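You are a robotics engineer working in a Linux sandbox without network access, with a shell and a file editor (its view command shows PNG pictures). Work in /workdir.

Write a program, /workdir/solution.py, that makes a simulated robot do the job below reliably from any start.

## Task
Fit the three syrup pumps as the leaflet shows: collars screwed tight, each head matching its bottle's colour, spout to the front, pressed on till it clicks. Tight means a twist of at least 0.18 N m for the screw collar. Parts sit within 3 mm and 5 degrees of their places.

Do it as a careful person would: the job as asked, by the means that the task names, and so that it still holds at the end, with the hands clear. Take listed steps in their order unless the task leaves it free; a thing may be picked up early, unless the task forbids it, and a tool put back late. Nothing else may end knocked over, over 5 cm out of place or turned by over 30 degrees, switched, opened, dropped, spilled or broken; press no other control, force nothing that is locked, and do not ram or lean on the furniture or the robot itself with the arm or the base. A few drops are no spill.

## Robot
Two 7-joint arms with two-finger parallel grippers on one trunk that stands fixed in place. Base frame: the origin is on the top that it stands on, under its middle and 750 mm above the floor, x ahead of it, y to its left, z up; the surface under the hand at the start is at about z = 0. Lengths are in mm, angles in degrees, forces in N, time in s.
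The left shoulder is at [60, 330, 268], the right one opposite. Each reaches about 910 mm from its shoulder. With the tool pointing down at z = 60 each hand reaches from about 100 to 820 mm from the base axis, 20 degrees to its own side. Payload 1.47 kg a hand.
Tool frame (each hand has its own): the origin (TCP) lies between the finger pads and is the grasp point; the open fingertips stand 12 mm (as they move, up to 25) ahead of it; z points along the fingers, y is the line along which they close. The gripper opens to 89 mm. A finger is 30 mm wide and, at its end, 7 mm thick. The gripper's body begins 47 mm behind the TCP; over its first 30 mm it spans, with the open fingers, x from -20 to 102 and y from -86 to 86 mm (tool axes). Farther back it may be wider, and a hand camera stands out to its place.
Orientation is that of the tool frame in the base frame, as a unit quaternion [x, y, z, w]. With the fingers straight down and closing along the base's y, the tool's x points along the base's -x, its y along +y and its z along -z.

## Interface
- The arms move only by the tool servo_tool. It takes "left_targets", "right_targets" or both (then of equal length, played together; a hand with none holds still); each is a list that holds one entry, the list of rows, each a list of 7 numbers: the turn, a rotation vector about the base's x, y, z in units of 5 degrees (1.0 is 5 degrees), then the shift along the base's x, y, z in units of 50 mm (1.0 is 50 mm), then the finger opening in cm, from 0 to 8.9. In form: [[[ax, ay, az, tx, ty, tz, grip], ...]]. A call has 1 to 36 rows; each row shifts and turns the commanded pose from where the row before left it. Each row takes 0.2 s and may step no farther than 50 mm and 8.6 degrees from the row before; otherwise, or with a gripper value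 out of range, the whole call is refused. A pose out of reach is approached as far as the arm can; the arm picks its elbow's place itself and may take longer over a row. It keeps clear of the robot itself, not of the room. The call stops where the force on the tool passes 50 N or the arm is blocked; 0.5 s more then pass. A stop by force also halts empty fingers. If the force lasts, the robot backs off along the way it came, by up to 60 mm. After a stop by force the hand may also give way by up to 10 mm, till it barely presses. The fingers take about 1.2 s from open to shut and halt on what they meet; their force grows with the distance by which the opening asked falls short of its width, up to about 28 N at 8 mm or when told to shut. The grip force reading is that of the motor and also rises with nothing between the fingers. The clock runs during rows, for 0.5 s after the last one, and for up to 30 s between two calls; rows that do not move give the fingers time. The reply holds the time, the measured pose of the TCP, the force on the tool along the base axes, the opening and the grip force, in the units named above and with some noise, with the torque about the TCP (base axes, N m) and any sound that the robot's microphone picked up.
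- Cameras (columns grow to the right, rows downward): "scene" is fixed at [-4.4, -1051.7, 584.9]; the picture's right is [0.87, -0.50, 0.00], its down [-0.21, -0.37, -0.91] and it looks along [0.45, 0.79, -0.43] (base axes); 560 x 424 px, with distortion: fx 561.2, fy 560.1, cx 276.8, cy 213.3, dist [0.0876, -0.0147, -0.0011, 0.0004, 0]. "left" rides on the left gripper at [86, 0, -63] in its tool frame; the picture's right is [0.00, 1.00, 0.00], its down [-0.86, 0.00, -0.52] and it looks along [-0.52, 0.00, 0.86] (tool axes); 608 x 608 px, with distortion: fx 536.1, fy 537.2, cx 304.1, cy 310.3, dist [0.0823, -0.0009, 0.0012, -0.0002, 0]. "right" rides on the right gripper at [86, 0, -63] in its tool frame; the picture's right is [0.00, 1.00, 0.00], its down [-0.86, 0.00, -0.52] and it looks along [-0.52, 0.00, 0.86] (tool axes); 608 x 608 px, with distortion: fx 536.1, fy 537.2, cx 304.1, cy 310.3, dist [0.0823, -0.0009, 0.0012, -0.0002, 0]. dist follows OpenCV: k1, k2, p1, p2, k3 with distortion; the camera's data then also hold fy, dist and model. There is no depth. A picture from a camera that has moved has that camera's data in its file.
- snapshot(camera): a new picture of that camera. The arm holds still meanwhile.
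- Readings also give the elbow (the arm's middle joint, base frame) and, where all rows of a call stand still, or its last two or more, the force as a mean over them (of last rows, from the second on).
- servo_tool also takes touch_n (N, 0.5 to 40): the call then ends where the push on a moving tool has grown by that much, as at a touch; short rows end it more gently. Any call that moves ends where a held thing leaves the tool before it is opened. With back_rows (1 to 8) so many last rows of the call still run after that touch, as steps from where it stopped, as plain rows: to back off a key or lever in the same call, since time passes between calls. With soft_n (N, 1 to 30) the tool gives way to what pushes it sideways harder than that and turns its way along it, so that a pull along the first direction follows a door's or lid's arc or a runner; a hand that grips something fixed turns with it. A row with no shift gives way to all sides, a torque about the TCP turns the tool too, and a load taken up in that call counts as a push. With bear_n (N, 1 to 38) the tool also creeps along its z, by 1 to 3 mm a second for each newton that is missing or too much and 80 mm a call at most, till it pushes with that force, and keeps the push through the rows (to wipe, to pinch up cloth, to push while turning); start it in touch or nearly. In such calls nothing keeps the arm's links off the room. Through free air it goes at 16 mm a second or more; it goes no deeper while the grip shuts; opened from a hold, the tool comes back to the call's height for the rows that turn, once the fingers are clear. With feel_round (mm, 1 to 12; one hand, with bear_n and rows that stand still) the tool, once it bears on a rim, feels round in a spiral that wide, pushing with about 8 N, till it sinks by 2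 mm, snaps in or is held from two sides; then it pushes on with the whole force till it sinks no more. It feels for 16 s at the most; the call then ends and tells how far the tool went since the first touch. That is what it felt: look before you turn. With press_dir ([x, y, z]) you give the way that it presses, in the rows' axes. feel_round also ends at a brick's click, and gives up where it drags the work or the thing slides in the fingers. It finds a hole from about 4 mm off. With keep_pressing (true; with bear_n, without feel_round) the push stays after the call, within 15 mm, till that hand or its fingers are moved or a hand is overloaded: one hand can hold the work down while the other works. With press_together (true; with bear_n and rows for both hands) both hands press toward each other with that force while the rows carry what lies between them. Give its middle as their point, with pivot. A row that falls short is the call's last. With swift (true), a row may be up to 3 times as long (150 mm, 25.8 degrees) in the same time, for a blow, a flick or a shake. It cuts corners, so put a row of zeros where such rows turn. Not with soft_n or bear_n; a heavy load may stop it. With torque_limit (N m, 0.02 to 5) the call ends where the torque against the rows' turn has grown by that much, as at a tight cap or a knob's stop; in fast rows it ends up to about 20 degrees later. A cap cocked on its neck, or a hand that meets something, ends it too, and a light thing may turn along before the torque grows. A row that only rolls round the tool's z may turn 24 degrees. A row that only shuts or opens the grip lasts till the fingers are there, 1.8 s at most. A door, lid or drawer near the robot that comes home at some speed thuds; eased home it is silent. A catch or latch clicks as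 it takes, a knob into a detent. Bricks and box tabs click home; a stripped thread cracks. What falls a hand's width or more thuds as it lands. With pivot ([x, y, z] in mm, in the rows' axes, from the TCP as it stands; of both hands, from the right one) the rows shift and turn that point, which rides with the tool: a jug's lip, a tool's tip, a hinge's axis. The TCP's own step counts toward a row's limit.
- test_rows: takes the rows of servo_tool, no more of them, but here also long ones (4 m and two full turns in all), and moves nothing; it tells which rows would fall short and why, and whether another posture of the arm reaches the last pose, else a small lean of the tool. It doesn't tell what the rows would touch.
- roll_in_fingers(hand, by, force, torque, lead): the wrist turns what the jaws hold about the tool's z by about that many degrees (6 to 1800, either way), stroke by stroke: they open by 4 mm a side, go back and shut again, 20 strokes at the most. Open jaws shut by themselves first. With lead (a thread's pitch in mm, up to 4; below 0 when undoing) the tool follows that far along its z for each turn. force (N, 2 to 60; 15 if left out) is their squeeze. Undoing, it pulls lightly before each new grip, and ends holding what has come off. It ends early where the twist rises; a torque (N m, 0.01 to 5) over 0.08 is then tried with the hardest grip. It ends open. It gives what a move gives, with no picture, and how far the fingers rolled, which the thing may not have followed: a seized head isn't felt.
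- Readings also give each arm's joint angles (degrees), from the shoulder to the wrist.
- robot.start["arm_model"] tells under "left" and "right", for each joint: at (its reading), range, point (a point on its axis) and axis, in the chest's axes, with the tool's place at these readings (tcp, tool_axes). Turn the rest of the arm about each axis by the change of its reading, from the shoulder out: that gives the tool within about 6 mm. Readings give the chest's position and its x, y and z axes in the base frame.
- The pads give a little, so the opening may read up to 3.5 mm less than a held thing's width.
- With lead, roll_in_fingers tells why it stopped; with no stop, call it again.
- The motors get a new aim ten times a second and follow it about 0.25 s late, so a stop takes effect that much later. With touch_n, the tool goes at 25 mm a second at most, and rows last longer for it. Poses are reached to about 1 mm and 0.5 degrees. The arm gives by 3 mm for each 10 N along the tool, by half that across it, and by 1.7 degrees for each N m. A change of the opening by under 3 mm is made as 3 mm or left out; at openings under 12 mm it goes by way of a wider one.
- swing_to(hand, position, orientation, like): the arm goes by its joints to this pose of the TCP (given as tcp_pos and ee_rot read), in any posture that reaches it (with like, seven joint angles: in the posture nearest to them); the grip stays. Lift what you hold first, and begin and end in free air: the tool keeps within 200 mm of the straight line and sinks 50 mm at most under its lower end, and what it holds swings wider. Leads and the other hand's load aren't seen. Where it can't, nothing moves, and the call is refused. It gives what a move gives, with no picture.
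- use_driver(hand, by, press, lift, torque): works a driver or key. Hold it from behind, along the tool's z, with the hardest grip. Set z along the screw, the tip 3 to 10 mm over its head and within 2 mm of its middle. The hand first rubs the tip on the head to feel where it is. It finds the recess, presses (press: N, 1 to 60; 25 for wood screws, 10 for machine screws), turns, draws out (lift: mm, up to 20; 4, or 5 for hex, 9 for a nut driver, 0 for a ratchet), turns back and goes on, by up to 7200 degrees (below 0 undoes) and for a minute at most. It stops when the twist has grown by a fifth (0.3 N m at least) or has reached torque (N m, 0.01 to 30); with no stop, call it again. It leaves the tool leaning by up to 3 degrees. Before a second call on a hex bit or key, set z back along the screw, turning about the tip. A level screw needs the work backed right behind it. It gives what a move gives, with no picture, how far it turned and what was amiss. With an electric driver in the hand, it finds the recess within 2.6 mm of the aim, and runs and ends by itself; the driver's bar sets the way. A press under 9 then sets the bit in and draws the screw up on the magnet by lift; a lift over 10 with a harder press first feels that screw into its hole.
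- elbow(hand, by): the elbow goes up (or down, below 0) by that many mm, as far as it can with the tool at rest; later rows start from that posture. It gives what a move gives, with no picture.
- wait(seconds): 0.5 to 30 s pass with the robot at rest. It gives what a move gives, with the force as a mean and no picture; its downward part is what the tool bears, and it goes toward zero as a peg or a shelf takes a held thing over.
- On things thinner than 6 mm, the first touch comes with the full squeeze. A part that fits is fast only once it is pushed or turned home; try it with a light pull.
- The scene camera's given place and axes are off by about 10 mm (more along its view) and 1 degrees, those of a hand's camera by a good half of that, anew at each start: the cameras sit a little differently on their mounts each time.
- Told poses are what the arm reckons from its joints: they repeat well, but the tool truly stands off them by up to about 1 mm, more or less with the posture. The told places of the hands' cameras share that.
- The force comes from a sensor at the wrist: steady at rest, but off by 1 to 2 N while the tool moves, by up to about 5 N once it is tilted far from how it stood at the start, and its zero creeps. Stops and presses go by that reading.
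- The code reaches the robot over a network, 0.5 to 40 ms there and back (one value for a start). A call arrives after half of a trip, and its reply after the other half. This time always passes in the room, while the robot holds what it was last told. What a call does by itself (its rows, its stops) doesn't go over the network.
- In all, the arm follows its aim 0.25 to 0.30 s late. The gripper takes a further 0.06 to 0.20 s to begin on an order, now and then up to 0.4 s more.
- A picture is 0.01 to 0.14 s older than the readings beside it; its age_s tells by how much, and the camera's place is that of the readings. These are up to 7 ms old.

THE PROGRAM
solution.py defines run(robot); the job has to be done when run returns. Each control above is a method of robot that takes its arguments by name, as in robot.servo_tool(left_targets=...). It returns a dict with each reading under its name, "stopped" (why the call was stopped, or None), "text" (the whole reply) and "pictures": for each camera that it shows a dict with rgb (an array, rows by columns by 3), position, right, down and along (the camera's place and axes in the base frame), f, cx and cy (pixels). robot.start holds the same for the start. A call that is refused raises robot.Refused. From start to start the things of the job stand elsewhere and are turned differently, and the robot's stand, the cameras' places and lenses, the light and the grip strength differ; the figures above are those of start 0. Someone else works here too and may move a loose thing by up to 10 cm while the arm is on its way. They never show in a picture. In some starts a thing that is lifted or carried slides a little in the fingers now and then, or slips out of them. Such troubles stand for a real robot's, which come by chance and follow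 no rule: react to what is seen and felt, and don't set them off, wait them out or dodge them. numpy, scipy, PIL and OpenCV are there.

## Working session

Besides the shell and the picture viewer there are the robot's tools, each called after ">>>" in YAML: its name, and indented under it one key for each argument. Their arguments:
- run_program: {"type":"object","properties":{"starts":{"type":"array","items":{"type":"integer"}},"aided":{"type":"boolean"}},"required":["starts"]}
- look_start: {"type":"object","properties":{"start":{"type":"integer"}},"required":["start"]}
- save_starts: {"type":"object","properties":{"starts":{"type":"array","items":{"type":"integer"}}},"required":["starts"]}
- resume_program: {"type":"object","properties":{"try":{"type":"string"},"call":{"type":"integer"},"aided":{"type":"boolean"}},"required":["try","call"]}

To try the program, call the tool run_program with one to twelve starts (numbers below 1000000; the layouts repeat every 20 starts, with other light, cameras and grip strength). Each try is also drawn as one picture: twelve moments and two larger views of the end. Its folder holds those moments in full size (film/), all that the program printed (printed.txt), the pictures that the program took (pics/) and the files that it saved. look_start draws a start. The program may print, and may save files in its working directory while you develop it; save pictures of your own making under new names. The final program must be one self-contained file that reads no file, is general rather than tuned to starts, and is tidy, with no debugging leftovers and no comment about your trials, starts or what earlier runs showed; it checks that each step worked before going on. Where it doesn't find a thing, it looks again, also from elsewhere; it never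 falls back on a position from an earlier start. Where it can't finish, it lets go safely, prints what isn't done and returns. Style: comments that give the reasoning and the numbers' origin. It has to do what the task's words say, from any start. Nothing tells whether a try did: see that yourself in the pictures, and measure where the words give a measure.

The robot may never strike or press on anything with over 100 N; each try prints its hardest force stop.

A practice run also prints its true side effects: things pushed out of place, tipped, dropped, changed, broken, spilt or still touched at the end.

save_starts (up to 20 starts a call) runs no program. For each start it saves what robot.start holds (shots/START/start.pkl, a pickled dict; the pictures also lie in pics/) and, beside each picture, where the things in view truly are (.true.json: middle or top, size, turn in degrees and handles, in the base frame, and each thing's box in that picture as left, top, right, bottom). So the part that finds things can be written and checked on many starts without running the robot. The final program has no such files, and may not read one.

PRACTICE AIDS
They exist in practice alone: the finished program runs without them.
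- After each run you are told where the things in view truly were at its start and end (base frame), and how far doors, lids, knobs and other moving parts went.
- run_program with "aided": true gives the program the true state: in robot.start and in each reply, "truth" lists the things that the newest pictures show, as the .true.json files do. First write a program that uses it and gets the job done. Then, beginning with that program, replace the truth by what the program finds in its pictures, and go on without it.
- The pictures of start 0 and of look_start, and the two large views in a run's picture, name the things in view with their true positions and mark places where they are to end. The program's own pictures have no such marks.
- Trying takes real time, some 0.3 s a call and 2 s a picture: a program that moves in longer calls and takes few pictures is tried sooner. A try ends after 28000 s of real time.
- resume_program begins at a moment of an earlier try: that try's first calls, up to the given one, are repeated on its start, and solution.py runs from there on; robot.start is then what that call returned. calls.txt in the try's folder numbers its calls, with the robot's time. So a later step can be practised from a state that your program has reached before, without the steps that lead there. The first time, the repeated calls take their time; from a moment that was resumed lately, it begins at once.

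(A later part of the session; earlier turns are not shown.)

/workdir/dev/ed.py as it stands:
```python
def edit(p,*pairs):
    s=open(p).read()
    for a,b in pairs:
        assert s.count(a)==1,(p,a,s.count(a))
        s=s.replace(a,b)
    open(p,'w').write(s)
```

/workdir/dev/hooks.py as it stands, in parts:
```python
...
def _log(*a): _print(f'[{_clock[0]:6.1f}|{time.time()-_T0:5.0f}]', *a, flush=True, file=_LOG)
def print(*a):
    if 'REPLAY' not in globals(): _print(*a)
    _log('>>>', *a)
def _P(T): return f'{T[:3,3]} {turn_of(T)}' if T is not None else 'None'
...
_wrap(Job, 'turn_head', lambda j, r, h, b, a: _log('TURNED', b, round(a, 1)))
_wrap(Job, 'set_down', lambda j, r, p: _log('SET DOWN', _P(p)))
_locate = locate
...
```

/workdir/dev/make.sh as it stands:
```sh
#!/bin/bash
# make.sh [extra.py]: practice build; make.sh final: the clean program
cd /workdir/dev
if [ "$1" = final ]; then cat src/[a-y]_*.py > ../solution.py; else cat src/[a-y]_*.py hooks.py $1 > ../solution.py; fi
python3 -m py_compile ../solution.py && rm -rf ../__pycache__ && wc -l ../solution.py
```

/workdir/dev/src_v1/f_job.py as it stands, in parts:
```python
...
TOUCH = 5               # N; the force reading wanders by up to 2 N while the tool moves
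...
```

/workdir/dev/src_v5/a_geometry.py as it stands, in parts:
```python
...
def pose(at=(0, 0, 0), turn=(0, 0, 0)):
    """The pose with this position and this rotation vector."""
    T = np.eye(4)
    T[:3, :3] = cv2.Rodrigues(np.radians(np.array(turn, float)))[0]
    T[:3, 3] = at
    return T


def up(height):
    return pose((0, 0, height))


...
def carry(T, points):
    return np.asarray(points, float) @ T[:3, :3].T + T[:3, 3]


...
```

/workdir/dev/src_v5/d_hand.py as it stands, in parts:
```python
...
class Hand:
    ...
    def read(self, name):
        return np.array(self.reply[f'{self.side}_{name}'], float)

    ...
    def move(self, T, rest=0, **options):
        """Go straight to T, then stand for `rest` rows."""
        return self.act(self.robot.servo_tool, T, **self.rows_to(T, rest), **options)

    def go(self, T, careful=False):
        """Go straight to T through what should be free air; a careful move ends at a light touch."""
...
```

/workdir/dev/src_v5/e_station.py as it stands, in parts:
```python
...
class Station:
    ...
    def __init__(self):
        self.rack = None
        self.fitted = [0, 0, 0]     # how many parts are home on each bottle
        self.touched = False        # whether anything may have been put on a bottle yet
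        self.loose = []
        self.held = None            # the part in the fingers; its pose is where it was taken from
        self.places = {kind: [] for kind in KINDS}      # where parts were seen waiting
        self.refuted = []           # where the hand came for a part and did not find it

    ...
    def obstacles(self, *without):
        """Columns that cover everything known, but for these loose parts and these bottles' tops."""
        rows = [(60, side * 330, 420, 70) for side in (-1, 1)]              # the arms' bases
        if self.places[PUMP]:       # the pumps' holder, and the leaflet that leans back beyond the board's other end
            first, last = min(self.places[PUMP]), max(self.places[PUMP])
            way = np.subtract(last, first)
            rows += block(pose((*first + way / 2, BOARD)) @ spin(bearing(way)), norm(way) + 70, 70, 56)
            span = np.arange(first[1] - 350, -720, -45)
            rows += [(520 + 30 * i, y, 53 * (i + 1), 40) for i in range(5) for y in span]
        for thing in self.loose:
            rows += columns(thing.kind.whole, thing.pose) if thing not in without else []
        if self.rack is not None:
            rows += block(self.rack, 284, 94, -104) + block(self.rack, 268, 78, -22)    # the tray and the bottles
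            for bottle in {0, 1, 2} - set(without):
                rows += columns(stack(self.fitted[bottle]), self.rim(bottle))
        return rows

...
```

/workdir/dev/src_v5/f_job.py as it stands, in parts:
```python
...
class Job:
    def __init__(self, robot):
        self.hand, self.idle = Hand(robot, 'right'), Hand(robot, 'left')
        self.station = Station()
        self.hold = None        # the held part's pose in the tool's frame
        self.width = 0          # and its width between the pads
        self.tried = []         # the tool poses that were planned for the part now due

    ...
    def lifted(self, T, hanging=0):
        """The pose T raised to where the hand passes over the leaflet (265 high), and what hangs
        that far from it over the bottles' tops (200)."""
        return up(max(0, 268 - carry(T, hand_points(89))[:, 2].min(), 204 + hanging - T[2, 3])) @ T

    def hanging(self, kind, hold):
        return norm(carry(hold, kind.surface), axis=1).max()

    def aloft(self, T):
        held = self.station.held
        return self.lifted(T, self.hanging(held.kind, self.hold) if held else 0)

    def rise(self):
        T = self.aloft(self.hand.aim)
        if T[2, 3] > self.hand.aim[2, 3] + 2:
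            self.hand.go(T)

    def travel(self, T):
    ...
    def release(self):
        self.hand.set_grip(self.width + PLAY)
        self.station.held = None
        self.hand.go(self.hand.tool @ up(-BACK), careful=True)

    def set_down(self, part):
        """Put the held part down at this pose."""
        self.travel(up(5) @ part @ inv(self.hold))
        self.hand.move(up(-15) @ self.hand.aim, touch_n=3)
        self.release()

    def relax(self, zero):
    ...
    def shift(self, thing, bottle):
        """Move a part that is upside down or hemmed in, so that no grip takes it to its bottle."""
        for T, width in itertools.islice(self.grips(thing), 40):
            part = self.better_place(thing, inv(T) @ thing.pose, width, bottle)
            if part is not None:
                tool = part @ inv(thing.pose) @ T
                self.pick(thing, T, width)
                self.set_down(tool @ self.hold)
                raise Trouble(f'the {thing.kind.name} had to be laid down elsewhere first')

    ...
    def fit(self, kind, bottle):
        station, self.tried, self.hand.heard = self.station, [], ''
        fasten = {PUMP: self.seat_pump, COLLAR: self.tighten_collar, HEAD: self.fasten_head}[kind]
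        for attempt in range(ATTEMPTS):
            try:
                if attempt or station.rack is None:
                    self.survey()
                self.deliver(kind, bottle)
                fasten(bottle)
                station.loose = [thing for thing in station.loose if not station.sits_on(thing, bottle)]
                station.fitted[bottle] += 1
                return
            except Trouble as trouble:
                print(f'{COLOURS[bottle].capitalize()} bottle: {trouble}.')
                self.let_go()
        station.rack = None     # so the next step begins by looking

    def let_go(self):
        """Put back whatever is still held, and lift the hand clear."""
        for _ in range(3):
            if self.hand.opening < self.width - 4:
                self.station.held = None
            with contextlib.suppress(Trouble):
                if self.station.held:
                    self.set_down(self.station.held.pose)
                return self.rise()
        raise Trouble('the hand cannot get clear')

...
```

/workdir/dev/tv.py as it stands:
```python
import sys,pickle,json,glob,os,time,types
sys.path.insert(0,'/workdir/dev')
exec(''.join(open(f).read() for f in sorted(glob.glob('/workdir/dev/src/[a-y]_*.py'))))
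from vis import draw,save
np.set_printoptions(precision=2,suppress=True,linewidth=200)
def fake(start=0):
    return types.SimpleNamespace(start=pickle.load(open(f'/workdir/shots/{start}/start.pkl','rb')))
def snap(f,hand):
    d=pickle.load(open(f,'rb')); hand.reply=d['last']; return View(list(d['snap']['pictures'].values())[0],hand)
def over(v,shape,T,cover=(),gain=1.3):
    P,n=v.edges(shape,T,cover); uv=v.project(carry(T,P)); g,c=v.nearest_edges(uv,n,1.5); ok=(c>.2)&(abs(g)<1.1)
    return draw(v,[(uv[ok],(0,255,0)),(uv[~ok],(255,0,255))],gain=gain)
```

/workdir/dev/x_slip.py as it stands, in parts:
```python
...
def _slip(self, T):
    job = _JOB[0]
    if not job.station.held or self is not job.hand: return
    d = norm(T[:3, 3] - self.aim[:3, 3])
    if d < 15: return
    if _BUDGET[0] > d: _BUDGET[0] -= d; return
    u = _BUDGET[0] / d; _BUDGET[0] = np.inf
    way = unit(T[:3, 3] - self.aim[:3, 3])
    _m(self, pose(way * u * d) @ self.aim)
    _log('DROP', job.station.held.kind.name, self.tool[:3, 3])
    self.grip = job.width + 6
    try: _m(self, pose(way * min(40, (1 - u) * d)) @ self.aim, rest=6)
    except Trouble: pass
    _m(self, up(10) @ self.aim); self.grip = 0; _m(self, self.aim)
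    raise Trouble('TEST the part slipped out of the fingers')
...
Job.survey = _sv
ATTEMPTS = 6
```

```bash
cd /workdir/dev; grep -n "held" src/e_station.py hooks.py x_slip.py | head -20; python3 - <<'E'
from ed import edit
edit('src/e_station.py',
("""        rows = [(60, side * 330, 420, 70) for side in (-1, 1)]              # the arms' bases
""","""        # The arms' bases, and the mast between them, which leans back.
        rows = [(60, side * 330, 420, 70) for side in (-1, 1)] + [(30 - 0.27 * z, 0, z, 25) for z in range(100, 700, 50)]
"""),
("""        self.held = None            # the part in the fingers; its pose is where it was taken from
""",""))
s=open('src/f_job.py').read().replace('self.station.held','self.held').replace('station.held','self.held')
open('src/f_job.py','w').write(s)
edit('src/f_job.py',
("""        self.hold = None        # the held part's pose in the tool's frame
""","""        self.held = None        # the part in the fingers; its own pose is where it was taken from
        self.hold = None        # its pose in the tool's frame
"""),
("""        held = self.held
        return self.lifted(T, self.hanging(held.kind, self.hold) if held else 0)
""","""        return self.lifted(T, self.hanging(self.held.kind, self.hold) if self.held else 0)
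"""),
('''    def set_down(self, part):
        """Put the held part down at this pose."""
        self.travel(up(5) @ part @ inv(self.hold))
        self.hand.move(up(-15) @ self.hand.aim, touch_n=3)
        self.release()
''','''    def set_down(self):
        """Lower the held part till it bears on something, and let go."""
        lowest = carry(self.hand.aim @ self.hold, self.held.kind.surface)[:, 2].min()
        self.hand.move(up(-lowest - 5) @ self.hand.aim, touch_n=TOUCH)
        self.release()
'''),
("""                self.set_down(tool @ self.hold)
""","""                self.travel(self.aloft(tool))
                self.set_down()
"""),
('''        """Put back whatever is still held, and lift the hand clear."""
        for _ in range(3):
            if self.hand.opening < self.width - 4:
                self.held = None
            with contextlib.suppress(Trouble):
                if self.held:
                    self.set_down(self.held.pose)
                return self.rise()
''','''        """Put back whatever is still held, or else put it down right here, and lift the hand clear."""
        for attempt in range(3):
            if self.hand.opening < self.width - 4:
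                self.held = None
            with contextlib.suppress(Trouble):
                if self.held:
                    if not attempt:
                        self.travel(self.aloft(self.held.pose @ inv(self.hold)))
                    self.set_down()
                return self.rise()
'''),
("    except Trouble as trouble:\n        print(f'Stopped","    except (Trouble, robot.Refused) as trouble:\n        print(f'Stopped"))
edit('hooks.py',("lambda j, r, p: _log('SET DOWN', _P(p)))","lambda j, r: _log('SET DOWN'))"))
s=open('x_slip.py').read().replace('job.station.held','job.held').replace('ATTEMPTS = 6\n',''); open('x_slip.py','w').write(s)
E
export OMP_NUM_THREADS=1 OPENBLAS_NUM_THREADS=1
(python3 t28.py 023_start50:1420.6 023_start47:2593,3305.2 > o1.txt 2>&1 &) ; python3 t28.py 023_start118:636.1,214.2 023_start41:922.6 023_start47:338.5; cat o1.txt
```

```text
src/e_station.py:25:    def can_be_held(self, hold, width):
src/e_station.py:162:        self.held = None            # the part in the fingers; its pose is where it was taken from
x_slip.py:21:    if not job.station.held or self is not job.hand: return
x_slip.py:28:    _log('DROP', job.station.held.kind.name, self.tool[:3, 3])
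023_start118 636.1 13 3 76s
   pump None mid [256. -30.  20.] tilt 85 axis 161 s 0.75 on None
      TRUE syrup pump [259.0, -31.0, 19.0] 72.0 85
    missing [[], [], []]
    direct pump lean 60 offv 25 w 10
023_start118 214.2 13 3 70s
   pump None mid [387. -37.  20.] tilt 85 axis 162 s 0.76 on None
      TRUE syrup pump [389.0, -38.0, 19.0] 79.0 84
    missing [[], [], []]
     drag pump 5s [[ -0.5    0.    -0.87]
 [390.14 -36.27  56.17]]
023_start41 922.6 13 3 56s
      TRUE screw collar [65.0, -115.0, 10.0] -92.0 0
    missing [[], [], []]
023_start47 338.5 13 3 85s
   pump None mid [ 362. -326.   24.] tilt 91 axis -54 s 0.85 on None
   head 0 mid [ 337. -327.   23.] tilt 15 axis 88 s 0.71 on None
      TRUE syrup pump [360.0, -324.0, 24.0] 38.0 91
      TRUE pump head [336.0, -328.0, 18.0] 161.0 17
    missing [[], [], []]
     drag pump 3s [[   0.      0.71   -0.71]
 [ 354.97 -336.4    61.97]]
     drag head 7s [[   0.      0.     -1.  ]
 [ 337.57 -339.51   62.66]]
023_start50 1420.6 13 3 50s
   head 1 mid [207. -73.  19.] tilt 81 axis 6 s 0.88 on None
      TRUE pump head [203.0, -73.0, 17.0] 135.0 80
    missing [[], [], []]
    direct head lean 70 offv 11 w 22
023_start47 2593.0 13 3 44s
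   head 1 mid [135.  18.   9.] tilt 180 axis 117 s 0.82 on None
      TRUE pump head [135.0, 18.0, 13.0] -53.0 180
    missing [[], [], []]
     shift head 3s 
023_start47 3305.2 13 3 49s
   head 1 mid [228. -22.  19.] tilt 77 axis 1 s 0.87 on None
      TRUE pump head [224.0, -22.0, 17.0] 131.0 80
    missing [[], [], []]
    direct head lean 70 offv 7 w 22
```

```bash
cd /workdir/dev; export OMP_NUM_THREADS=1 OPENBLAS_NUM_THREADS=1; (python3 t11.py 0 1 2 3 4 5 6 7 8 9 > o1.txt 2>&1 &); python3 t11.py 10 11 12 13 14 15 16 17 18 19 > o2.txt 2>&1; sleep 20; cat o1.txt o2.txt | grep -c "lean"; cat o1.txt o2.txt | grep -E "NO PLAN|False|Error"; cat o1.txt o2.txt | grep -v "lean 0 " | head -90 | cut -c1-120; ./make.sh x_slip.py
```

```text
180
start 0 9 [ 373. -121.  143.] -100.0
   collar 2 at [ 261. -277.   28.] lean 40 cam 100 w 39 tcp z 37.8 -> cam -15 yawoff -15  2.2s [True, True, True] True
   head   1 at [ 233. -364.   34.] lean 24 cam 125 w 28 tcp z 41.1 -> cam 150 yawoff -0  1.4s [True, True, True] True
start 1 9 [ 420. -102.  143.] 87.0
   collar 2 at [ 233. -175.   28.] lean 12 cam 120 w 39 tcp z 38.5 -> cam 177 yawoff -30  2.2s [True, True, True] True
   head   1 at [ 214. -308.   34.] lean 24 cam -37 w 28 tcp z 41.1 -> cam 177 yawoff 0  1.4s [True, True, True] True
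start 2 9 [393. -13. 143.] 76.0
   pump   2 at [411. 224. 130.] lean 12 cam 180 w 16 tcp z 162.5 -> cam -179 yawoff -75  4.1s [True, True, True] True
   head   1 at [ 229. -219.   34.] lean 12 cam 165 w 28 tcp z 42.4 -> cam 6 yawoff 0  1.5s [True, True, True] True
start 3 9 [376. -50. 143.] -91.0
   head   1 at [ 217. -261.   34.] lean 24 cam -36 w 28 tcp z 41.1 -> cam -1 yawoff -0  1.6s [True, True, True] True
start 4 9 [ 427. -140.  143.] -177.0
   collar 1 at [ 232. -140.   28.] lean 12 cam 140 w 39 tcp z 38.5 -> cam 158 yawoff -165  2.1s [True, True, True] True
   collar 2 at [ 234. -202.   28.] lean 40 cam -40 w 39 tcp z 37.8 -> cam -7 yawoff -150  2.3s [True, True, True] True
   head   1 at [ 230. -355.   34.] lean 24 cam 128 w 28 tcp z 41.1 -> cam 73 yawoff -0  1.5s [True, True, True] True
start 5 9 [365. -95. 143.] -88.0
   collar 2 at [ 227. -179.   28.] lean 12 cam 120 w 39 tcp z 38.5 -> cam -178 yawoff 150  2.2s [True, True, True] True
   head   1 at [ 254. -356.   34.] lean 24 cam 92 w 28 tcp z 41.1 -> cam 2 yawoff 0  1.6s [True, True, True] True
   head   2 at [ 425. -325.   34.] lean 12 cam -128 w 28 tcp z 42.4 -> cam -18 yawoff -0  1.4s [True, True, True] True
start 6 9 [378.  -7. 143.] -90.0
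   pump   2 at [401. 223. 130.] lean 12 cam 180 w 16 tcp z 162.5 -> cam 180 yawoff 90  4.5s [True, True, True] True
   head   1 at [ 225. -222.   34.] lean 12 cam 165 w 28 tcp z 42.4 -> cam -160 yawoff 0  1.6s [True, True, True] True
start 7 9 [ 386. -132.  143.] 81.0
   collar 2 at [ 248. -217.   28.] lean 24 cam 120 w 39 tcp z 39.9 -> cam -174 yawoff -15  2.3s [True, True, True] True
   head   0 at [ 337. -332.   34.] lean 12 cam -131 w 28 tcp z 42.4 -> cam 151 yawoff -0  1.5s [True, True, True] True
   head   1 at [ 226. -314.   34.] lean 24 cam 125 w 28 tcp z 41.1 -> cam -29 yawoff 0  1.5s [True, True, True] True
   head   2 at [ 416. -341.   34.] lean 12 cam -140 w 28 tcp z 42.4 -> cam -29 yawoff -0  1.5s [True, True, True] True
start 8 9 [ 380. -100.  143.] -90.0
   head   1 at [ 226. -314.   34.] lean 24 cam 125 w 28 tcp z 41.1 -> cam 160 yawoff -0  1.5s [True, True, True] True
start 9 9 [429. -32. 143.] -168.0
   collar 0 at [231. -22.  28.] lean 12 cam 180 w 39 tcp z 38.5 -> cam 162 yawoff 150  2.3s [True, True, True] True
   collar 2 at [ 226. -182.   28.] lean 12 cam 120 w 39 tcp z 38.5 -> cam 177 yawoff -135  2.5s [True, True, True] True
   head   0 at [ 297. -335.   34.] lean 12 cam -142 w 28 tcp z 42.4 -> cam 122 yawoff 0  1.6s [True, True, True] True
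   head   1 at [ 208. -315.   34.] lean 24 cam -37 w 28 tcp z 41.1 -> cam -78 yawoff -0  1.7s [True, True, True] True
start 10 9 [ 361. -102.  143.] -92.0
   collar 2 at [ 218. -178.   28.] lean 12 cam 120 w 39 tcp z 38.5 -> cam 178 yawoff 150  2.1s [True, True, True] True
   head   0 at [ 289. -331.   34.] lean 12 cam -142 w 28 tcp z 42.4 -> cam -162 yawoff -0  1.4s [True, True, True] True
   head   1 at [ 200. -311.   34.] lean 24 cam -17 w 28 tcp z 41.1 -> cam 18 yawoff 0  1.4s [True, True, True] True
start 11 9 [439. -66. 143.] -167.0
   collar 2 at [ 223. -180.   28.] lean 12 cam 120 w 39 tcp z 38.5 -> cam 178 yawoff -135  2.1s [True, True, True] True
   head   0 at [ 299. -331.   34.] lean 12 cam -140 w 28 tcp z 42.4 -> cam 123 yawoff -0  1.4s [True, True, True] True
   head   1 at [ 209. -314.   34.] lean 24 cam -35 w 28 tcp z 41.1 -> cam -77 yawoff -0  1.4s [True, True, True] True
start 12 9 [437. -24. 143.] 157.0
   collar 0 at [240. -20.  28.] lean 12 cam 180 w 39 tcp z 38.5 -> cam -173 yawoff -150  2.1s [True, True, True] True
   collar 2 at [ 255. -217.   28.] lean 12 cam 100 w 39 tcp z 38.5 -> cam -178 yawoff -75  2.3s [True, True, True] True
   head   1 at [ 232. -296.   34.] lean 24 cam 130 w 28 tcp z 41.1 -> cam 47 yawoff 0  1.5s [True, True, True] True
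start 13 9 [ 359. -103.  143.] -90.0
   collar 2 at [ 219. -183.   28.] lean 12 cam 100 w 39 tcp z 38.5 -> cam 175 yawoff 165  2.3s [True, True, True] True
   head   1 at [ 205. -374.   34.] lean 24 cam 119 w 28 tcp z 41.1 -> cam 20 yawoff 0  1.5s [True, True, True] True
start 14 9 [ 370. -121.  143.] 99.0
   collar 2 at [ 228. -227.   28.] lean 12 cam 180 w 39 tcp z 38.5 -> cam 174 yawoff -105  2.3s [True, True, True] True
   head   1 at [ 226. -314.   34.] lean 24 cam 125 w 28 tcp z 41.1 -> cam -11 yawoff 0  1.6s [True, True, True] True
start 15 9 [438.  -6. 143.] -41.0
   collar 2 at [ 221. -190.   28.] lean 12 cam 100 w 39 tcp z 38.5 -> cam 179 yawoff 120  2.4s [True, True, True] True
   head   0 at [ 289. -290.   34.] lean 12 cam 86 w 28 tcp z 42.4 -> cam 49 yawoff 0  1.5s [True, True, True] True
   head   1 at [ 222. -283.   34.] lean 24 cam 147 w 28 tcp z 41.1 -> cam -111 yawoff -0  1.6s [True, True, True] True
start 16 9 [ 359. -186.  143.] -71.0
   collar 0 at [232. -70.  28.] lean 12 cam -140 w 39 tcp z 38.5 -> cam 179 yawoff 30  2.1s [True, True, True] True
   collar 2 at [ 225. -230.   28.] lean 12 cam -120 w 39 tcp z 38.5 -> cam 154 yawoff -15  2.3s [True, True, True] True
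   head   0 at [ 292. -385.   34.] lean 12 cam -143 w 28 tcp z 42.4 -> cam -171 yawoff -30  1.6s [True, True, True] True
   head   1 at [ 204. -363.   34.] lean 24 cam 122 w 28 tcp z 41.1 -> cam 179 yawoff 0  1.5s [True, True, True] True
start 17 9 [429. -64. 143.] 159.0
   collar 0 at [233. -27.  28.] lean 12 cam 140 w 39 tcp z 38.5 -> cam 179 yawoff -120  2.2s [True, True, True] True
   collar 2 at [ 227. -214.   28.] lean 12 cam 180 w 39 tcp z 38.5 -> cam 174 yawoff -165  2.3s [True, True, True] True
   head   1 at [ 218. -321.   34.] lean 24 cam 125 w 28 tcp z 41.1 -> cam 49 yawoff 0  1.4s [True, True, True] True
start 18 9 [ 367. -204.  143.] -91.0
   collar 1 at [ 227. -201.   28.] lean 12 cam 100 w 39 tcp z 38.5 -> cam 174 yawoff 165  2.0s [True, True, True] True
   collar 2 at [ 223. -262.   28.] lean 24 cam -100 w 39 tcp z 39.9 -> cam -26 yawoff 165  2.2s [True, True, True] True
   head   1 at [ 208. -415.   34.] lean 24 cam -56 w 28 tcp z 41.1 -> cam -21 yawoff 0  1.3s [True, True, True] True
start 19 9 [ 463. -116.  143.] -175.0
   collar 2 at [ 232. -288.   28.] lean 24 cam -100 w 39 tcp z 39.9 -> cam -5 yawoff -90  2.4s [True, True, True] True
   head   1 at [ 226. -370.   34.] lean 24 cam -55 w 28 tcp z 41.1 -> cam -105 yawoff -0  1.5s [True, True, True] True
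1571 ../solution.py
```

>>> run_program:
  starts: [42,47,50,118,56,63,71]
  aided: true

```text
start 42: the program ran to its end; ended at 2031 s after 1028 calls; force stops 0; side effects: none; picture: runs/025_start42/film.png
truly, at the start (base frame, mm): syrup rack middle [393.0, -13.0, 76.0], turned 76.0 degrees; syrup pump middle [271.0, 225.0, 92.0], turned -90.0 degrees; syrup pump middle [341.0, 224.0, 92.0], turned -90.0 degrees; syrup pump middle [411.0, 224.0, 92.0], turned -90.0 degrees; screw collar middle [245.0, 75.0, 18.0], turned -90.0 degrees; pump head middle [319.0, -237.0, 21.0], turned -70.0 degrees; screw collar middle [238.0, -56.0, 18.0], turned 46.0 degrees; pump head middle [229.0, -219.0, 21.0], turned -125.0 degrees; screw collar middle [233.0, -125.0, 18.0], turned -47.0 degrees; pump head middle [419.0, -247.0, 21.0], turned -30.0 degrees; pump holder middle [341.0, 224.0, 36.0], turned -90.0 degrees; short blue board middle [320.0, -5.0, 4.0], turned -90.0 degrees; leaflet middle [585.0, -320.0, 133.0], turned -90.0 degrees
truly, at the end (base frame, mm): syrup rack middle [393.0, -12.0, 76.0], turned 76.0 degrees; syrup pump middle [415.0, 80.0, 105.0], turned -90.0 degrees; syrup pump middle [393.0, -12.0, 105.0], turned -168.0 degrees; syrup pump middle [370.0, -105.0, 105.0], turned -96.0 degrees; screw collar middle [416.0, 80.0, 140.0], turned -84.0 degrees; pump head middle [388.0, -110.0, 186.0], turned 75.0 degrees; screw collar middle [370.0, -105.0, 140.0], turned 42.0 degrees; pump head middle [411.0, -17.0, 186.0], turned 75.0 degrees; screw collar middle [393.0, -12.0, 140.0], turned 179.0 degrees; pump head middle [433.0, 75.0, 186.0], turned 76.0 degrees; pump holder middle [341.0, 225.0, 36.0], turned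 -90.0 degrees; short blue board middle [320.0, -5.0, 4.0], turned -90.0 degrees
Red bottle: TEST the part slipped out of the fingers.
Yellow bottle: TEST the part slipped out of the fingers.
Red bottle: the collar is not as it was seen.
Yellow bottle: TEST the part slipped out of the fingers.
Green bottle: TEST the part slipped out of the fingers.
Green bottle: the collar had to be laid down elsewhere first.
Yellow bottle: TEST the part slipped out of the fingers.
Yellow bottle: the head had to be laid down elsewhere first.
Green bottle: TEST the part slipped out of the fingers.

start 47: the program ran to its end; ended at 3109 s after 1502 calls; force stops 0; side effects: none; picture: runs/025_start47/film.png
truly, at the start (base frame, mm): syrup rack middle [386.0, -132.0, 76.0], turned 81.0 degrees; syrup pump middle [265.0, 130.0, 92.0], turned -90.0 degrees; syrup pump middle [335.0, 130.0, 92.0], turned -90.0 degrees; syrup pump middle [405.0, 130.0, 92.0], turned -90.0 degrees; screw collar middle [240.0, -20.0, 18.0], turned -90.0 degrees; pump head middle [337.0, -332.0, 21.0], turned 159.0 degrees; screw collar middle [227.0, -118.0, 18.0], turned -139.0 degrees; pump head middle [226.0, -314.0, 21.0], turned -125.0 degrees; screw collar middle [248.0, -217.0, 18.0], turned -49.0 degrees; pump head middle [416.0, -341.0, 21.0], turned -30.0 degrees; pump holder middle [335.0, 130.0, 36.0], turned -90.0 degrees; short blue board middle [315.0, -100.0, 4.0], turned -90.0 degrees
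truly, at the end (base frame, mm): syrup rack middle [386.0, -131.0, 76.0], turned 81.0 degrees; syrup pump middle [386.0, -131.0, 105.0], turned -61.0 degrees; syrup pump middle [371.0, -224.0, 105.0], turned -56.0 degrees; syrup pump middle [402.0, -37.0, 105.0], turned -92.0 degrees; screw collar middle [402.0, -38.0, 140.0], turned -78.0 degrees; pump head middle [390.0, -228.0, 186.0], turned 80.0 degrees; screw collar middle [371.0, -225.0, 140.0], turned -162.0 degrees; pump head middle [285.0, -270.0, 21.0], turned 100.0 degrees; screw collar middle [386.0, -131.0, 140.0], turned -20.0 degrees; pump head middle [421.0, -40.0, 186.0], turned 81.0 degrees; leaflet middle [585.0, -420.0, 133.0], turned -90.0 degrees; short blue board middle [315.0, -100.0, 4.0], turned -90.0 degrees
Red bottle: TEST the part slipped out of the fingers.
Yellow bottle: TEST the part slipped out of the fingers.
Yellow bottle: TEST the part slipped out of the fingers.
Green bottle: TEST the part slipped out of the fingers.
Green bottle: the collar had to be laid down elsewhere first.
Yellow bottle: TEST the part slipped out of the fingers.
Yellow bottle: the head is not as it was seen.
Yellow bottle: the head had to be laid down elsewhere first.
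Yellow bottle: the right hand was held up at [ 312. -424.   33.].
Yellow bottle: the right hand was held up at [ 312. -424.   33.].
Yellow bottle: the right hand was held up at [ 312. -425.   32.].
Yellow bottle: the right hand was held up at [ 312. -425.   32.].
Yellow bottle: the right hand was held up at [ 314. -425.   33.].
Yellow bottle: the right hand was held up at [ 313. -426.   28.].
Yellow bottle: the right hand was held up at [ 313. -426.   32.].
Yellow bottle: the right hand was held up at [ 313. -425.   32.].
Yellow bottle: the head had to be drawn into the open first.
Yellow bottle: the head had to be drawn into the open first.
Yellow bottle: the part slipped out of the fingers.
Not done on the yellow bottle: head.

start 50: the program ran to its end; ended at 1762 s after 881 calls; force stops 0; side effects: none; picture: runs/025_start50/film.png
truly, at the start (base frame, mm): syrup rack middle [361.0, -102.0, 76.0], turned -92.0 degrees; syrup pump middle [252.0, 131.0, 92.0], turned -92.0 degrees; syrup pump middle [322.0, 129.0, 92.0], turned -92.0 degrees; syrup pump middle [392.0, 127.0, 92.0], turned -92.0 degrees; screw collar middle [223.0, -18.0, 18.0], turned -92.0 degrees; pump head middle [289.0, -331.0, 21.0], turned -72.0 degrees; screw collar middle [221.0, -98.0, 18.0], turned -92.0 degrees; pump head middle [200.0, -311.0, 21.0], turned -127.0 degrees; pump head middle [389.0, -344.0, 21.0], turned -32.0 degrees; pump holder middle [322.0, 129.0, 36.0], turned -92.0 degrees; short blue board middle [296.0, -100.0, 4.0], turned -92.0 degrees; leaflet middle [582.0, -431.0, 133.0], turned -90.0 degrees
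truly, at the end (base frame, mm): syrup rack middle [361.0, -101.0, 76.0], turned -92.0 degrees; syrup pump middle [361.0, -102.0, 105.0], turned -94.0 degrees; syrup pump middle [363.0, -7.0, 105.0], turned -94.0 degrees; syrup pump middle [358.0, -196.0, 105.0], turned -94.0 degrees; screw collar middle [361.0, -101.0, 140.0], turned -130.0 degrees; pump head middle [342.0, -101.0, 186.0], turned -92.0 degrees; screw collar middle [358.0, -196.0, 140.0], turned 171.0 degrees; pump head middle [339.0, -196.0, 186.0], turned -92.0 degrees; short blue board middle [296.0, -100.0, 4.0], turned -92.0 degrees; leaflet middle [582.0, -431.0, 133.0], turned -90.0 degrees; pump holder middle [323.0, 130.0, 36.0], turned -92.0 degrees
Yellow bottle: TEST the part slipped out of the fingers.
Yellow bottle: TEST the part slipped out of the fingers.
Green bottle: TEST the part slipped out of the fingers.
Yellow bottle: TEST the part slipped out of the fingers.
Yellow bottle: the head had to be laid down elsewhere first.

start 118: the program ran to its end; ended at 2228 s after 1060 calls; force stops 0; side effects: none; picture: runs/025_start118/film.png
truly, at the start (base frame, mm): syrup rack middle [367.0, -204.0, 76.0], turned -91.0 degrees; syrup pump middle [256.0, 28.0, 92.0], turned -91.0 degrees; syrup pump middle [326.0, 27.0, 92.0], turned -91.0 degrees; syrup pump middle [396.0, 25.0, 92.0], turned -91.0 degrees; screw collar middle [228.0, -121.0, 18.0], turned -91.0 degrees; pump head middle [317.0, -443.0, 21.0], turned -138.0 degrees; screw collar middle [227.0, -201.0, 18.0], turned -91.0 degrees; pump head middle [208.0, -415.0, 21.0], turned -126.0 degrees; screw collar middle [223.0, -262.0, 18.0], turned 165.0 degrees; pump head middle [398.0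, -446.0, 21.0], turned -31.0 degrees; leaflet middle [577.0, -503.0, 133.0], turned -91.0 degrees; pump holder middle [326.0, 27.0, 36.0], turned -91.0 degrees; short blue board middle [302.0, -203.0, 4.0], turned -91.0 degrees
truly, at the end (base frame, mm): syrup rack middle [367.0, -204.0, 76.0], turned -91.0 degrees; syrup pump middle [365.0, -299.0, 105.0], turned -107.0 degrees; syrup pump middle [367.0, -203.0, 105.0], turned -94.0 degrees; syrup pump middle [368.0, -109.0, 105.0], turned -93.0 degrees; screw collar middle [369.0, -109.0, 140.0], turned -101.0 degrees; pump head middle [350.0, -109.0, 186.0], turned -91.0 degrees; screw collar middle [365.0, -299.0, 140.0], turned 137.0 degrees; pump head middle [348.0, -203.0, 186.0], turned -91.0 degrees; screw collar middle [367.0, -204.0, 140.0], turned -113.0 degrees; pump head middle [347.0, -298.0, 186.0], turned -91.0 degrees; short blue board middle [302.0, -203.0, 4.0], turned -91.0 degrees; leaflet middle [577.0, -503.0, 133.0], turned -91.0 degrees; pump holder middle [327.0, 27.0, 36.0], turned -91.0 degrees
Yellow bottle: TEST the part slipped out of the fingers.
Yellow bottle: TEST the part slipped out of the fingers.
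Green bottle: TEST the part slipped out of the fingers.
Green bottle: the collar had to be drawn into the open first.
Green bottle: no collar is seen where the hand can take it.
Green bottle: no collar is seen where the hand can take it.
Green bottle: no collar is seen where the hand can take it.
Green bottle: no collar is seen where the hand can take it.
Green bottle: the collar had to be drawn into the open first.
Yellow bottle: TEST the part slipped out of the fingers.
Green bottle: no collar is seen where the hand can take it.
Green bottle: no collar is seen where the hand can take it.
Green bottle: the collar had to be drawn into the open first.
Green bottle: no collar is seen where the hand can take it.

start 56: the program ran to its end; ended at 1802 s after 919 calls; force stops 1, the hardest at 50 N; side effects: none; picture: runs/025_start56/film.png
truly, at the start (base frame, mm): syrup rack middle [359.0, -186.0, 76.0], turned -71.0 degrees; syrup pump middle [265.0, 79.0, 92.0], turned -93.0 degrees; syrup pump middle [335.0, 75.0, 92.0], turned -93.0 degrees; syrup pump middle [404.0, 72.0, 92.0], turned -93.0 degrees; screw collar middle [232.0, -70.0, 18.0], turned -93.0 degrees; pump head middle [292.0, -385.0, 21.0], turned -73.0 degrees; screw collar middle [217.0, -130.0, 18.0], turned -68.0 degrees; pump head middle [204.0, -363.0, 21.0], turned -128.0 degrees; screw collar middle [225.0, -230.0, 18.0], turned -93.0 degrees; pump head middle [392.0, -399.0, 21.0], turned -33.0 degrees; pump holder middle [335.0, 75.0, 36.0], turned -93.0 degrees; leaflet middle [585.0, -470.0, 133.0], turned -90.0 degrees; short blue board middle [303.0, -153.0, 4.0], turned -93.0 degrees
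truly, at the end (base frame, mm): syrup rack middle [359.0, -186.0, 76.0], turned -71.0 degrees; syrup pump middle [390.0, -275.0, 105.0], turned -104.0 degrees; syrup pump middle [359.0, -185.0, 105.0], turned -125.0 degrees; syrup pump middle [328.0, -95.0, 105.0], turned -76.0 degrees; screw collar middle [389.0, -276.0, 140.0], turned -68.0 degrees; pump head middle [310.0, -101.0, 186.0], turned -72.0 degrees; screw collar middle [328.0, -96.0, 140.0], turned 33.0 degrees; pump head middle [341.0, -191.0, 186.0], turned -73.0 degrees; screw collar middle [359.0, -186.0, 140.0], turned -140.0 degrees; pump head middle [372.0, -282.0, 185.0], turned -71.0 degrees; short blue board middle [304.0, -153.0, 4.0], turned -93.0 degrees; leaflet middle [585.0, -470.0, 133.0], turned -90.0 degrees; pump holder middle [335.0, 76.0, 36.0], turned -93.0 degrees
Red bottle: TEST the part slipped out of the fingers.
Yellow bottle: TEST the part slipped out of the fingers.
Yellow bottle: TEST the part slipped out of the fingers.
Green bottle: TEST the part slipped out of the fingers.
Yellow bottle: TEST the part slipped out of the fingers.
Yellow bottle: the head had to be laid down elsewhere first.

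start 63: the program ran to its end; ended at 1481 s after 762 calls; force stops 0; side effects: none; picture: runs/025_start63/film.png
truly, at the start (base frame, mm): syrup rack middle [376.0, -50.0, 76.0], turned -91.0 degrees; syrup pump middle [265.0, 182.0, 92.0], turned -91.0 degrees; syrup pump middle [335.0, 181.0, 92.0], turned -91.0 degrees; syrup pump middle [405.0, 180.0, 92.0], turned -91.0 degrees; screw collar middle [237.0, 33.0, 18.0], turned -91.0 degrees; pump head middle [307.0, -280.0, 21.0], turned -71.0 degrees; screw collar middle [236.0, -47.0, 18.0], turned -91.0 degrees; pump head middle [217.0, -261.0, 21.0], turned -126.0 degrees; screw collar middle [236.0, -110.0, 18.0], turned -112.0 degrees; pump head middle [407.0, -292.0, 21.0], turned -31.0 degrees; pump holder middle [335.0, 181.0, 36.0], turned -91.0 degrees; short blue board middle [311.0, -49.0, 4.0], turned -91.0 degrees; leaflet middle [585.0, -370.0, 133.0], turned -90.0 degrees
truly, at the end (base frame, mm): syrup rack middle [376.0, -49.0, 76.0], turned -91.0 degrees; syrup pump middle [375.0, -144.0, 105.0], turned -99.0 degrees; syrup pump middle [376.0, -49.0, 105.0], turned -125.0 degrees; syrup pump middle [378.0, 46.0, 105.0], turned -94.0 degrees; screw collar middle [374.0, -144.0, 140.0], turned -144.0 degrees; pump head middle [359.0, 46.0, 186.0], turned -91.0 degrees; screw collar middle [376.0, -49.0, 140.0], turned -131.0 degrees; pump head middle [357.0, -48.0, 186.0], turned -91.0 degrees; screw collar middle [378.0, 46.0, 140.0], turned -51.0 degrees; pump head middle [356.0, -144.0, 186.0], turned -92.0 degrees; short blue board middle [311.0, -48.0, 4.0], turned -91.0 degrees; leaflet middle [585.0, -370.0, 133.0], turned -90.0 degrees; pump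 holder middle [335.0, 181.0, 36.0], turned -91.0 degrees
Yellow bottle: TEST the part slipped out of the fingers.
Yellow bottle: TEST the part slipped out of the fingers.
Green bottle: TEST the part slipped out of the fingers.
Yellow bottle: TEST the part slipped out of the fingers.

start 71: the program ran to its end; ended at 2344 s after 1179 calls; force stops 0; side effects: none; picture: runs/025_start71/film.png
truly, at the start (base frame, mm): syrup rack middle [439.0, -66.0, 74.0], turned -167.0 degrees; syrup pump middle [319.0, 130.0, 92.0], turned -90.0 degrees; syrup pump middle [389.0, 130.0, 92.0], turned -90.0 degrees; screw collar middle [224.0, -20.0, 18.0], turned -90.0 degrees; pump head middle [299.0, -331.0, 21.0], turned -70.0 degrees; screw collar middle [224.0, -100.0, 18.0], turned -90.0 degrees; pump head middle [209.0, -314.0, 21.0], turned -125.0 degrees; screw collar middle [223.0, -180.0, 18.0], turned -90.0 degrees; pump head middle [399.0, -342.0, 21.0], turned -30.0 degrees; pump holder middle [319.0, 130.0, 36.0], turned -90.0 degrees; leaflet middle [578.0, -420.0, 133.0], turned -90.0 degrees; short blue board middle [299.0, -100.0, 4.0], turned -90.0 degrees
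truly, at the end (base frame, mm): syrup rack middle [441.0, -65.0, 74.0], turned -167.0 degrees; syrup pump middle [349.0, -86.0, 105.0], turned -91.0 degrees; syrup pump middle [442.0, -65.0, 103.0], turned -168.0 degrees; syrup pump middle [533.0, -43.0, 101.0], turned -61.0 degrees; screw collar middle [535.0, -44.0, 136.0], turned -98.0 degrees; pump head middle [531.0, -25.0, 182.0], turned -168.0 degrees; screw collar middle [442.0, -65.0, 138.0], turned -82.0 degrees; pump head middle [440.0, -47.0, 184.0], turned -168.0 degrees; screw collar middle [350.0, -87.0, 139.0], turned 84.0 degrees; pump head middle [346.0, -68.0, 185.0], turned -167.0 degrees; short blue board middle [299.0, -100.0, 4.0], turned -90.0 degrees; pump holder middle [319.0, 130.0, 36.0], turned -90.0 degrees; leaflet middle [578.0, -420.0, 133.0], turned -90.0 degrees
Red bottle: TEST the part slipped out of the fingers.
Yellow bottle: TEST the part slipped out of the fingers.
Yellow bottle: TEST the part slipped out of the fingers.
Green bottle: TEST the part slipped out of the fingers.
Green bottle: the collar had to be laid down elsewhere first.
Green bottle: the arm found no way to [336. -77. 306.].
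Green bottle: the arm found no way to [343. -70. 307.].
Green bottle: the collar had to be laid down elsewhere first.
Yellow bottle: TEST the part slipped out of the fingers.
Yellow bottle: the head had to be laid down elsewhere first.
```

```bash
cd /workdir/dev; for r in 47 118 71; do echo "== $r"; grep -h -E ">>>|REFUSED|test_rows|DROP|TRUE|SET DOWN" ../runs/025_start$r/log.txt | sed 's/|[ 0-9]*\]/]/' | tr -s ' ' | cut -c1-230; done
```

```text
== 47
[ 85.3] DROP pump [ 373.6 -203.8 352.3]
[ 89.1] >>> Red bottle: TEST the part slipped out of the fingers.
[ 155.8] TRUE syrup pump [375.0, -344.0, 19.0] -158.0 85
[ 269.8] DROP pump [265.3 130.6 257.9]
[ 273.8] >>> Yellow bottle: TEST the part slipped out of the fingers.
[ 343.0] TRUE syrup pump [375.0, -344.0, 19.0] -158.0 85
[ 716.0] DROP collar [240.1 -20.2 208.8]
[ 720.2] >>> Yellow bottle: TEST the part slipped out of the fingers.
[ 752.6] TRUE screw collar [255.0, 27.0, 18.0] 66.0 180
[ 994.9] DROP collar [242. 15.8 253.9]
[ 999.2] >>> Green bottle: TEST the part slipped out of the fingers.
[1031.4] TRUE screw collar [224.0, 63.0, 18.0] 63.0 180
[1099.4] SET DOWN
[1099.4] >>> Green bottle: the collar had to be laid down elsewhere first.
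[1168.6] TRUE screw collar [218.0, -121.0, 27.0] -90.0 90
[1536.8] DROP head [ 246.1 -331.4 126.7]
[1541.0] >>> Yellow bottle: TEST the part slipped out of the fingers.
[1576.2] TRUE pump head [303.0, -406.0, 21.0] -156.0 180
[1598.1] >>> Yellow bottle: the head is not as it was seen.
[1659.3] TRUE pump head [303.0, -406.0, 21.0] -156.0 180
[1736.5] SET DOWN
[1736.5] >>> Yellow bottle: the head had to be laid down elsewhere first.
[1797.2] TRUE pump head [285.0, -422.0, 11.0] -82.0 59
[1845.5] >>> Yellow bottle: the right hand was held up at [ 312. -424. 33.].
[1912.1] TRUE pump head [285.0, -422.0, 11.0] -82.0 59
[1960.4] >>> Yellow bottle: the right hand was held up at [ 312. -424. 33.].
[2022.7] TRUE pump head [285.0, -422.0, 11.0] -82.0 59
[2068.6] >>> Yellow bottle: the right hand was held up at [ 312. -425. 32.].
[2126.9] TRUE pump head [285.0, -422.0, 11.0] -82.0 59
[2173.0] >>> Yellow bottle: the right hand was held up at [ 312. -425. 32.].
[2232.8] TRUE pump head [285.0, -422.0, 11.0] -82.0 59
[2430.8] >>> Yellow bottle: the right hand was held up at [ 314. -425. 33.].
[2493.0] TRUE pump head [285.0, -422.0, 11.0] -82.0 59
[2541.7] >>> Yellow bottle: the right hand was held up at [ 313. -426. 28.].
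[2606.5] TRUE pump head [285.0, -422.0, 11.0] -82.0 59
[2652.6] >>> Yellow bottle: the right hand was held up at [ 313. -426. 32.].
[2716.5] TRUE pump head [285.0, -422.0, 11.0] -82.0 59
[2764.2] >>> Yellow bottle: the right hand was held up at [ 313. -425. 32.].
[2826.4] TRUE pump head [285.0, -422.0, 11.0] -82.0 59
[2875.7] >>> Yellow bottle: the head had to be drawn into the open first.
[2937.4] TRUE pump head [284.0, -424.0, 11.0] -83.0 63
[2987.2] >>> Yellow bottle: the head had to be drawn into the open first.
[3048.2] TRUE pump head [269.0, -430.0, 9.0] -113.0 80
[3108.3] >>> Yellow bottle: the part slipped out of the fingers.
[3109.4] >>> Not done on the yellow bottle: head.
== 118
[ 140.5] DROP pump [326.6 26.4 256.7]
[ 144.6] >>> Yellow bottle: TEST the part slipped out of the fingers.
[ 520.3] DROP collar [ 226.2 -197.1 212.1]
[ 524.8] >>> Yellow bottle: TEST the part slipped out of the fingers.
[ 598.6] TRUE screw collar [266.0, -200.0, 28.0] -88.0 90
[ 824.1] DROP collar [ 265.6 -200.1 260. ]
[ 828.1] >>> Green bottle: TEST the part slipped out of the fingers.
[ 904.5] >>> Green bottle: the collar had to be drawn into the open first.
[ 938.3] >>> Green bottle: no collar is seen where the hand can take it.
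[1000.6] >>> Green bottle: no collar is seen where the hand can take it.
[1061.2] >>> Green bottle: no collar is seen where the hand can take it.
[1120.8] >>> Green bottle: no collar is seen where the hand can take it.
[1215.5] >>> Green bottle: the collar had to be drawn into the open first.
[1409.9] DROP head [ 225.1 -428.7 127.2]
[1413.9] >>> Yellow bottle: TEST the part slipped out of the fingers.
[1577.6] >>> Green bottle: no collar is seen where the hand can take it.
[1627.2] >>> Green bottle: no collar is seen where the hand can take it.
[1724.8] >>> Green bottle: the collar had to be drawn into the open first.
[1792.1] TRUE screw collar [278.0, -188.0, 28.0] -114.0 90
[1792.1] >>> Green bottle: no collar is seen where the hand can take it.
[1880.0] TRUE screw collar [278.0, -188.0, 28.0] -114.0 90
== 71
[ 96.7] DROP pump [535.5 -44.3 241.5]
[ 100.7] >>> Red bottle: TEST the part slipped out of the fingers.
[ 182.8] DROP pump [318.8 130.2 256.7]
[ 186.8] >>> Yellow bottle: TEST the part slipped out of the fingers.
[ 566.0] DROP collar [ 220.6 -176.7 210.3]
[ 570.4] >>> Yellow bottle: TEST the part slipped out of the fingers.
[ 601.4] TRUE screw collar [242.0, -175.0, 18.0] -80.0 180
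[ 844.9] DROP collar [ 227.4 -170.4 253.3]
[ 849.7] >>> Green bottle: TEST the part slipped out of the fingers.
[ 880.2] TRUE screw collar [244.0, -179.0, 18.0] -86.0 180
[ 947.1] SET DOWN
[ 947.1] >>> Green bottle: the collar had to be laid down elsewhere first.
[1019.8] TRUE screw collar [208.0, -22.0, 28.0] 110.0 90
[1075.5] REFUSED swing_to it found no way there; nothing moved
[1077.9] REFUSED swing_to it found no way there; nothing moved
[1077.9] >>> Green bottle: the arm found no way to [336. -77. 306.].
[1095.5] SET DOWN
[1161.7] TRUE screw collar [208.0, -21.0, 27.0] 110.0 90
[1218.4] REFUSED swing_to it found no way there; nothing moved
[1220.8] REFUSED swing_to it found no way there; nothing moved
[1220.8] >>> Green bottle: the arm found no way to [343. -70. 307.].
[1238.4] SET DOWN
[1306.4] TRUE screw collar [209.0, -22.0, 28.0] 110.0 90
[1380.4] SET DOWN
[1380.4] >>> Green bottle: the collar had to be laid down elsewhere first.
[1449.8] TRUE screw collar [209.0, -182.0, 28.0] 90.0 90
[1811.6] DROP head [ 227.8 -331. 125.9]
[1815.8] >>> Yellow bottle: TEST the part slipped out of the fingers.
[1882.8] TRUE pump head [303.0, -390.0, 21.0] -143.0 180
[1959.6] SET DOWN
[1959.6] >>> Yellow bottle: the head had to be laid down elsewhere first.
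[2022.4] TRUE pump head [204.0, -77.0, 17.0] 131.0 80
[2077.9] REFUSED swing_to it found no way there; nothing moved
```

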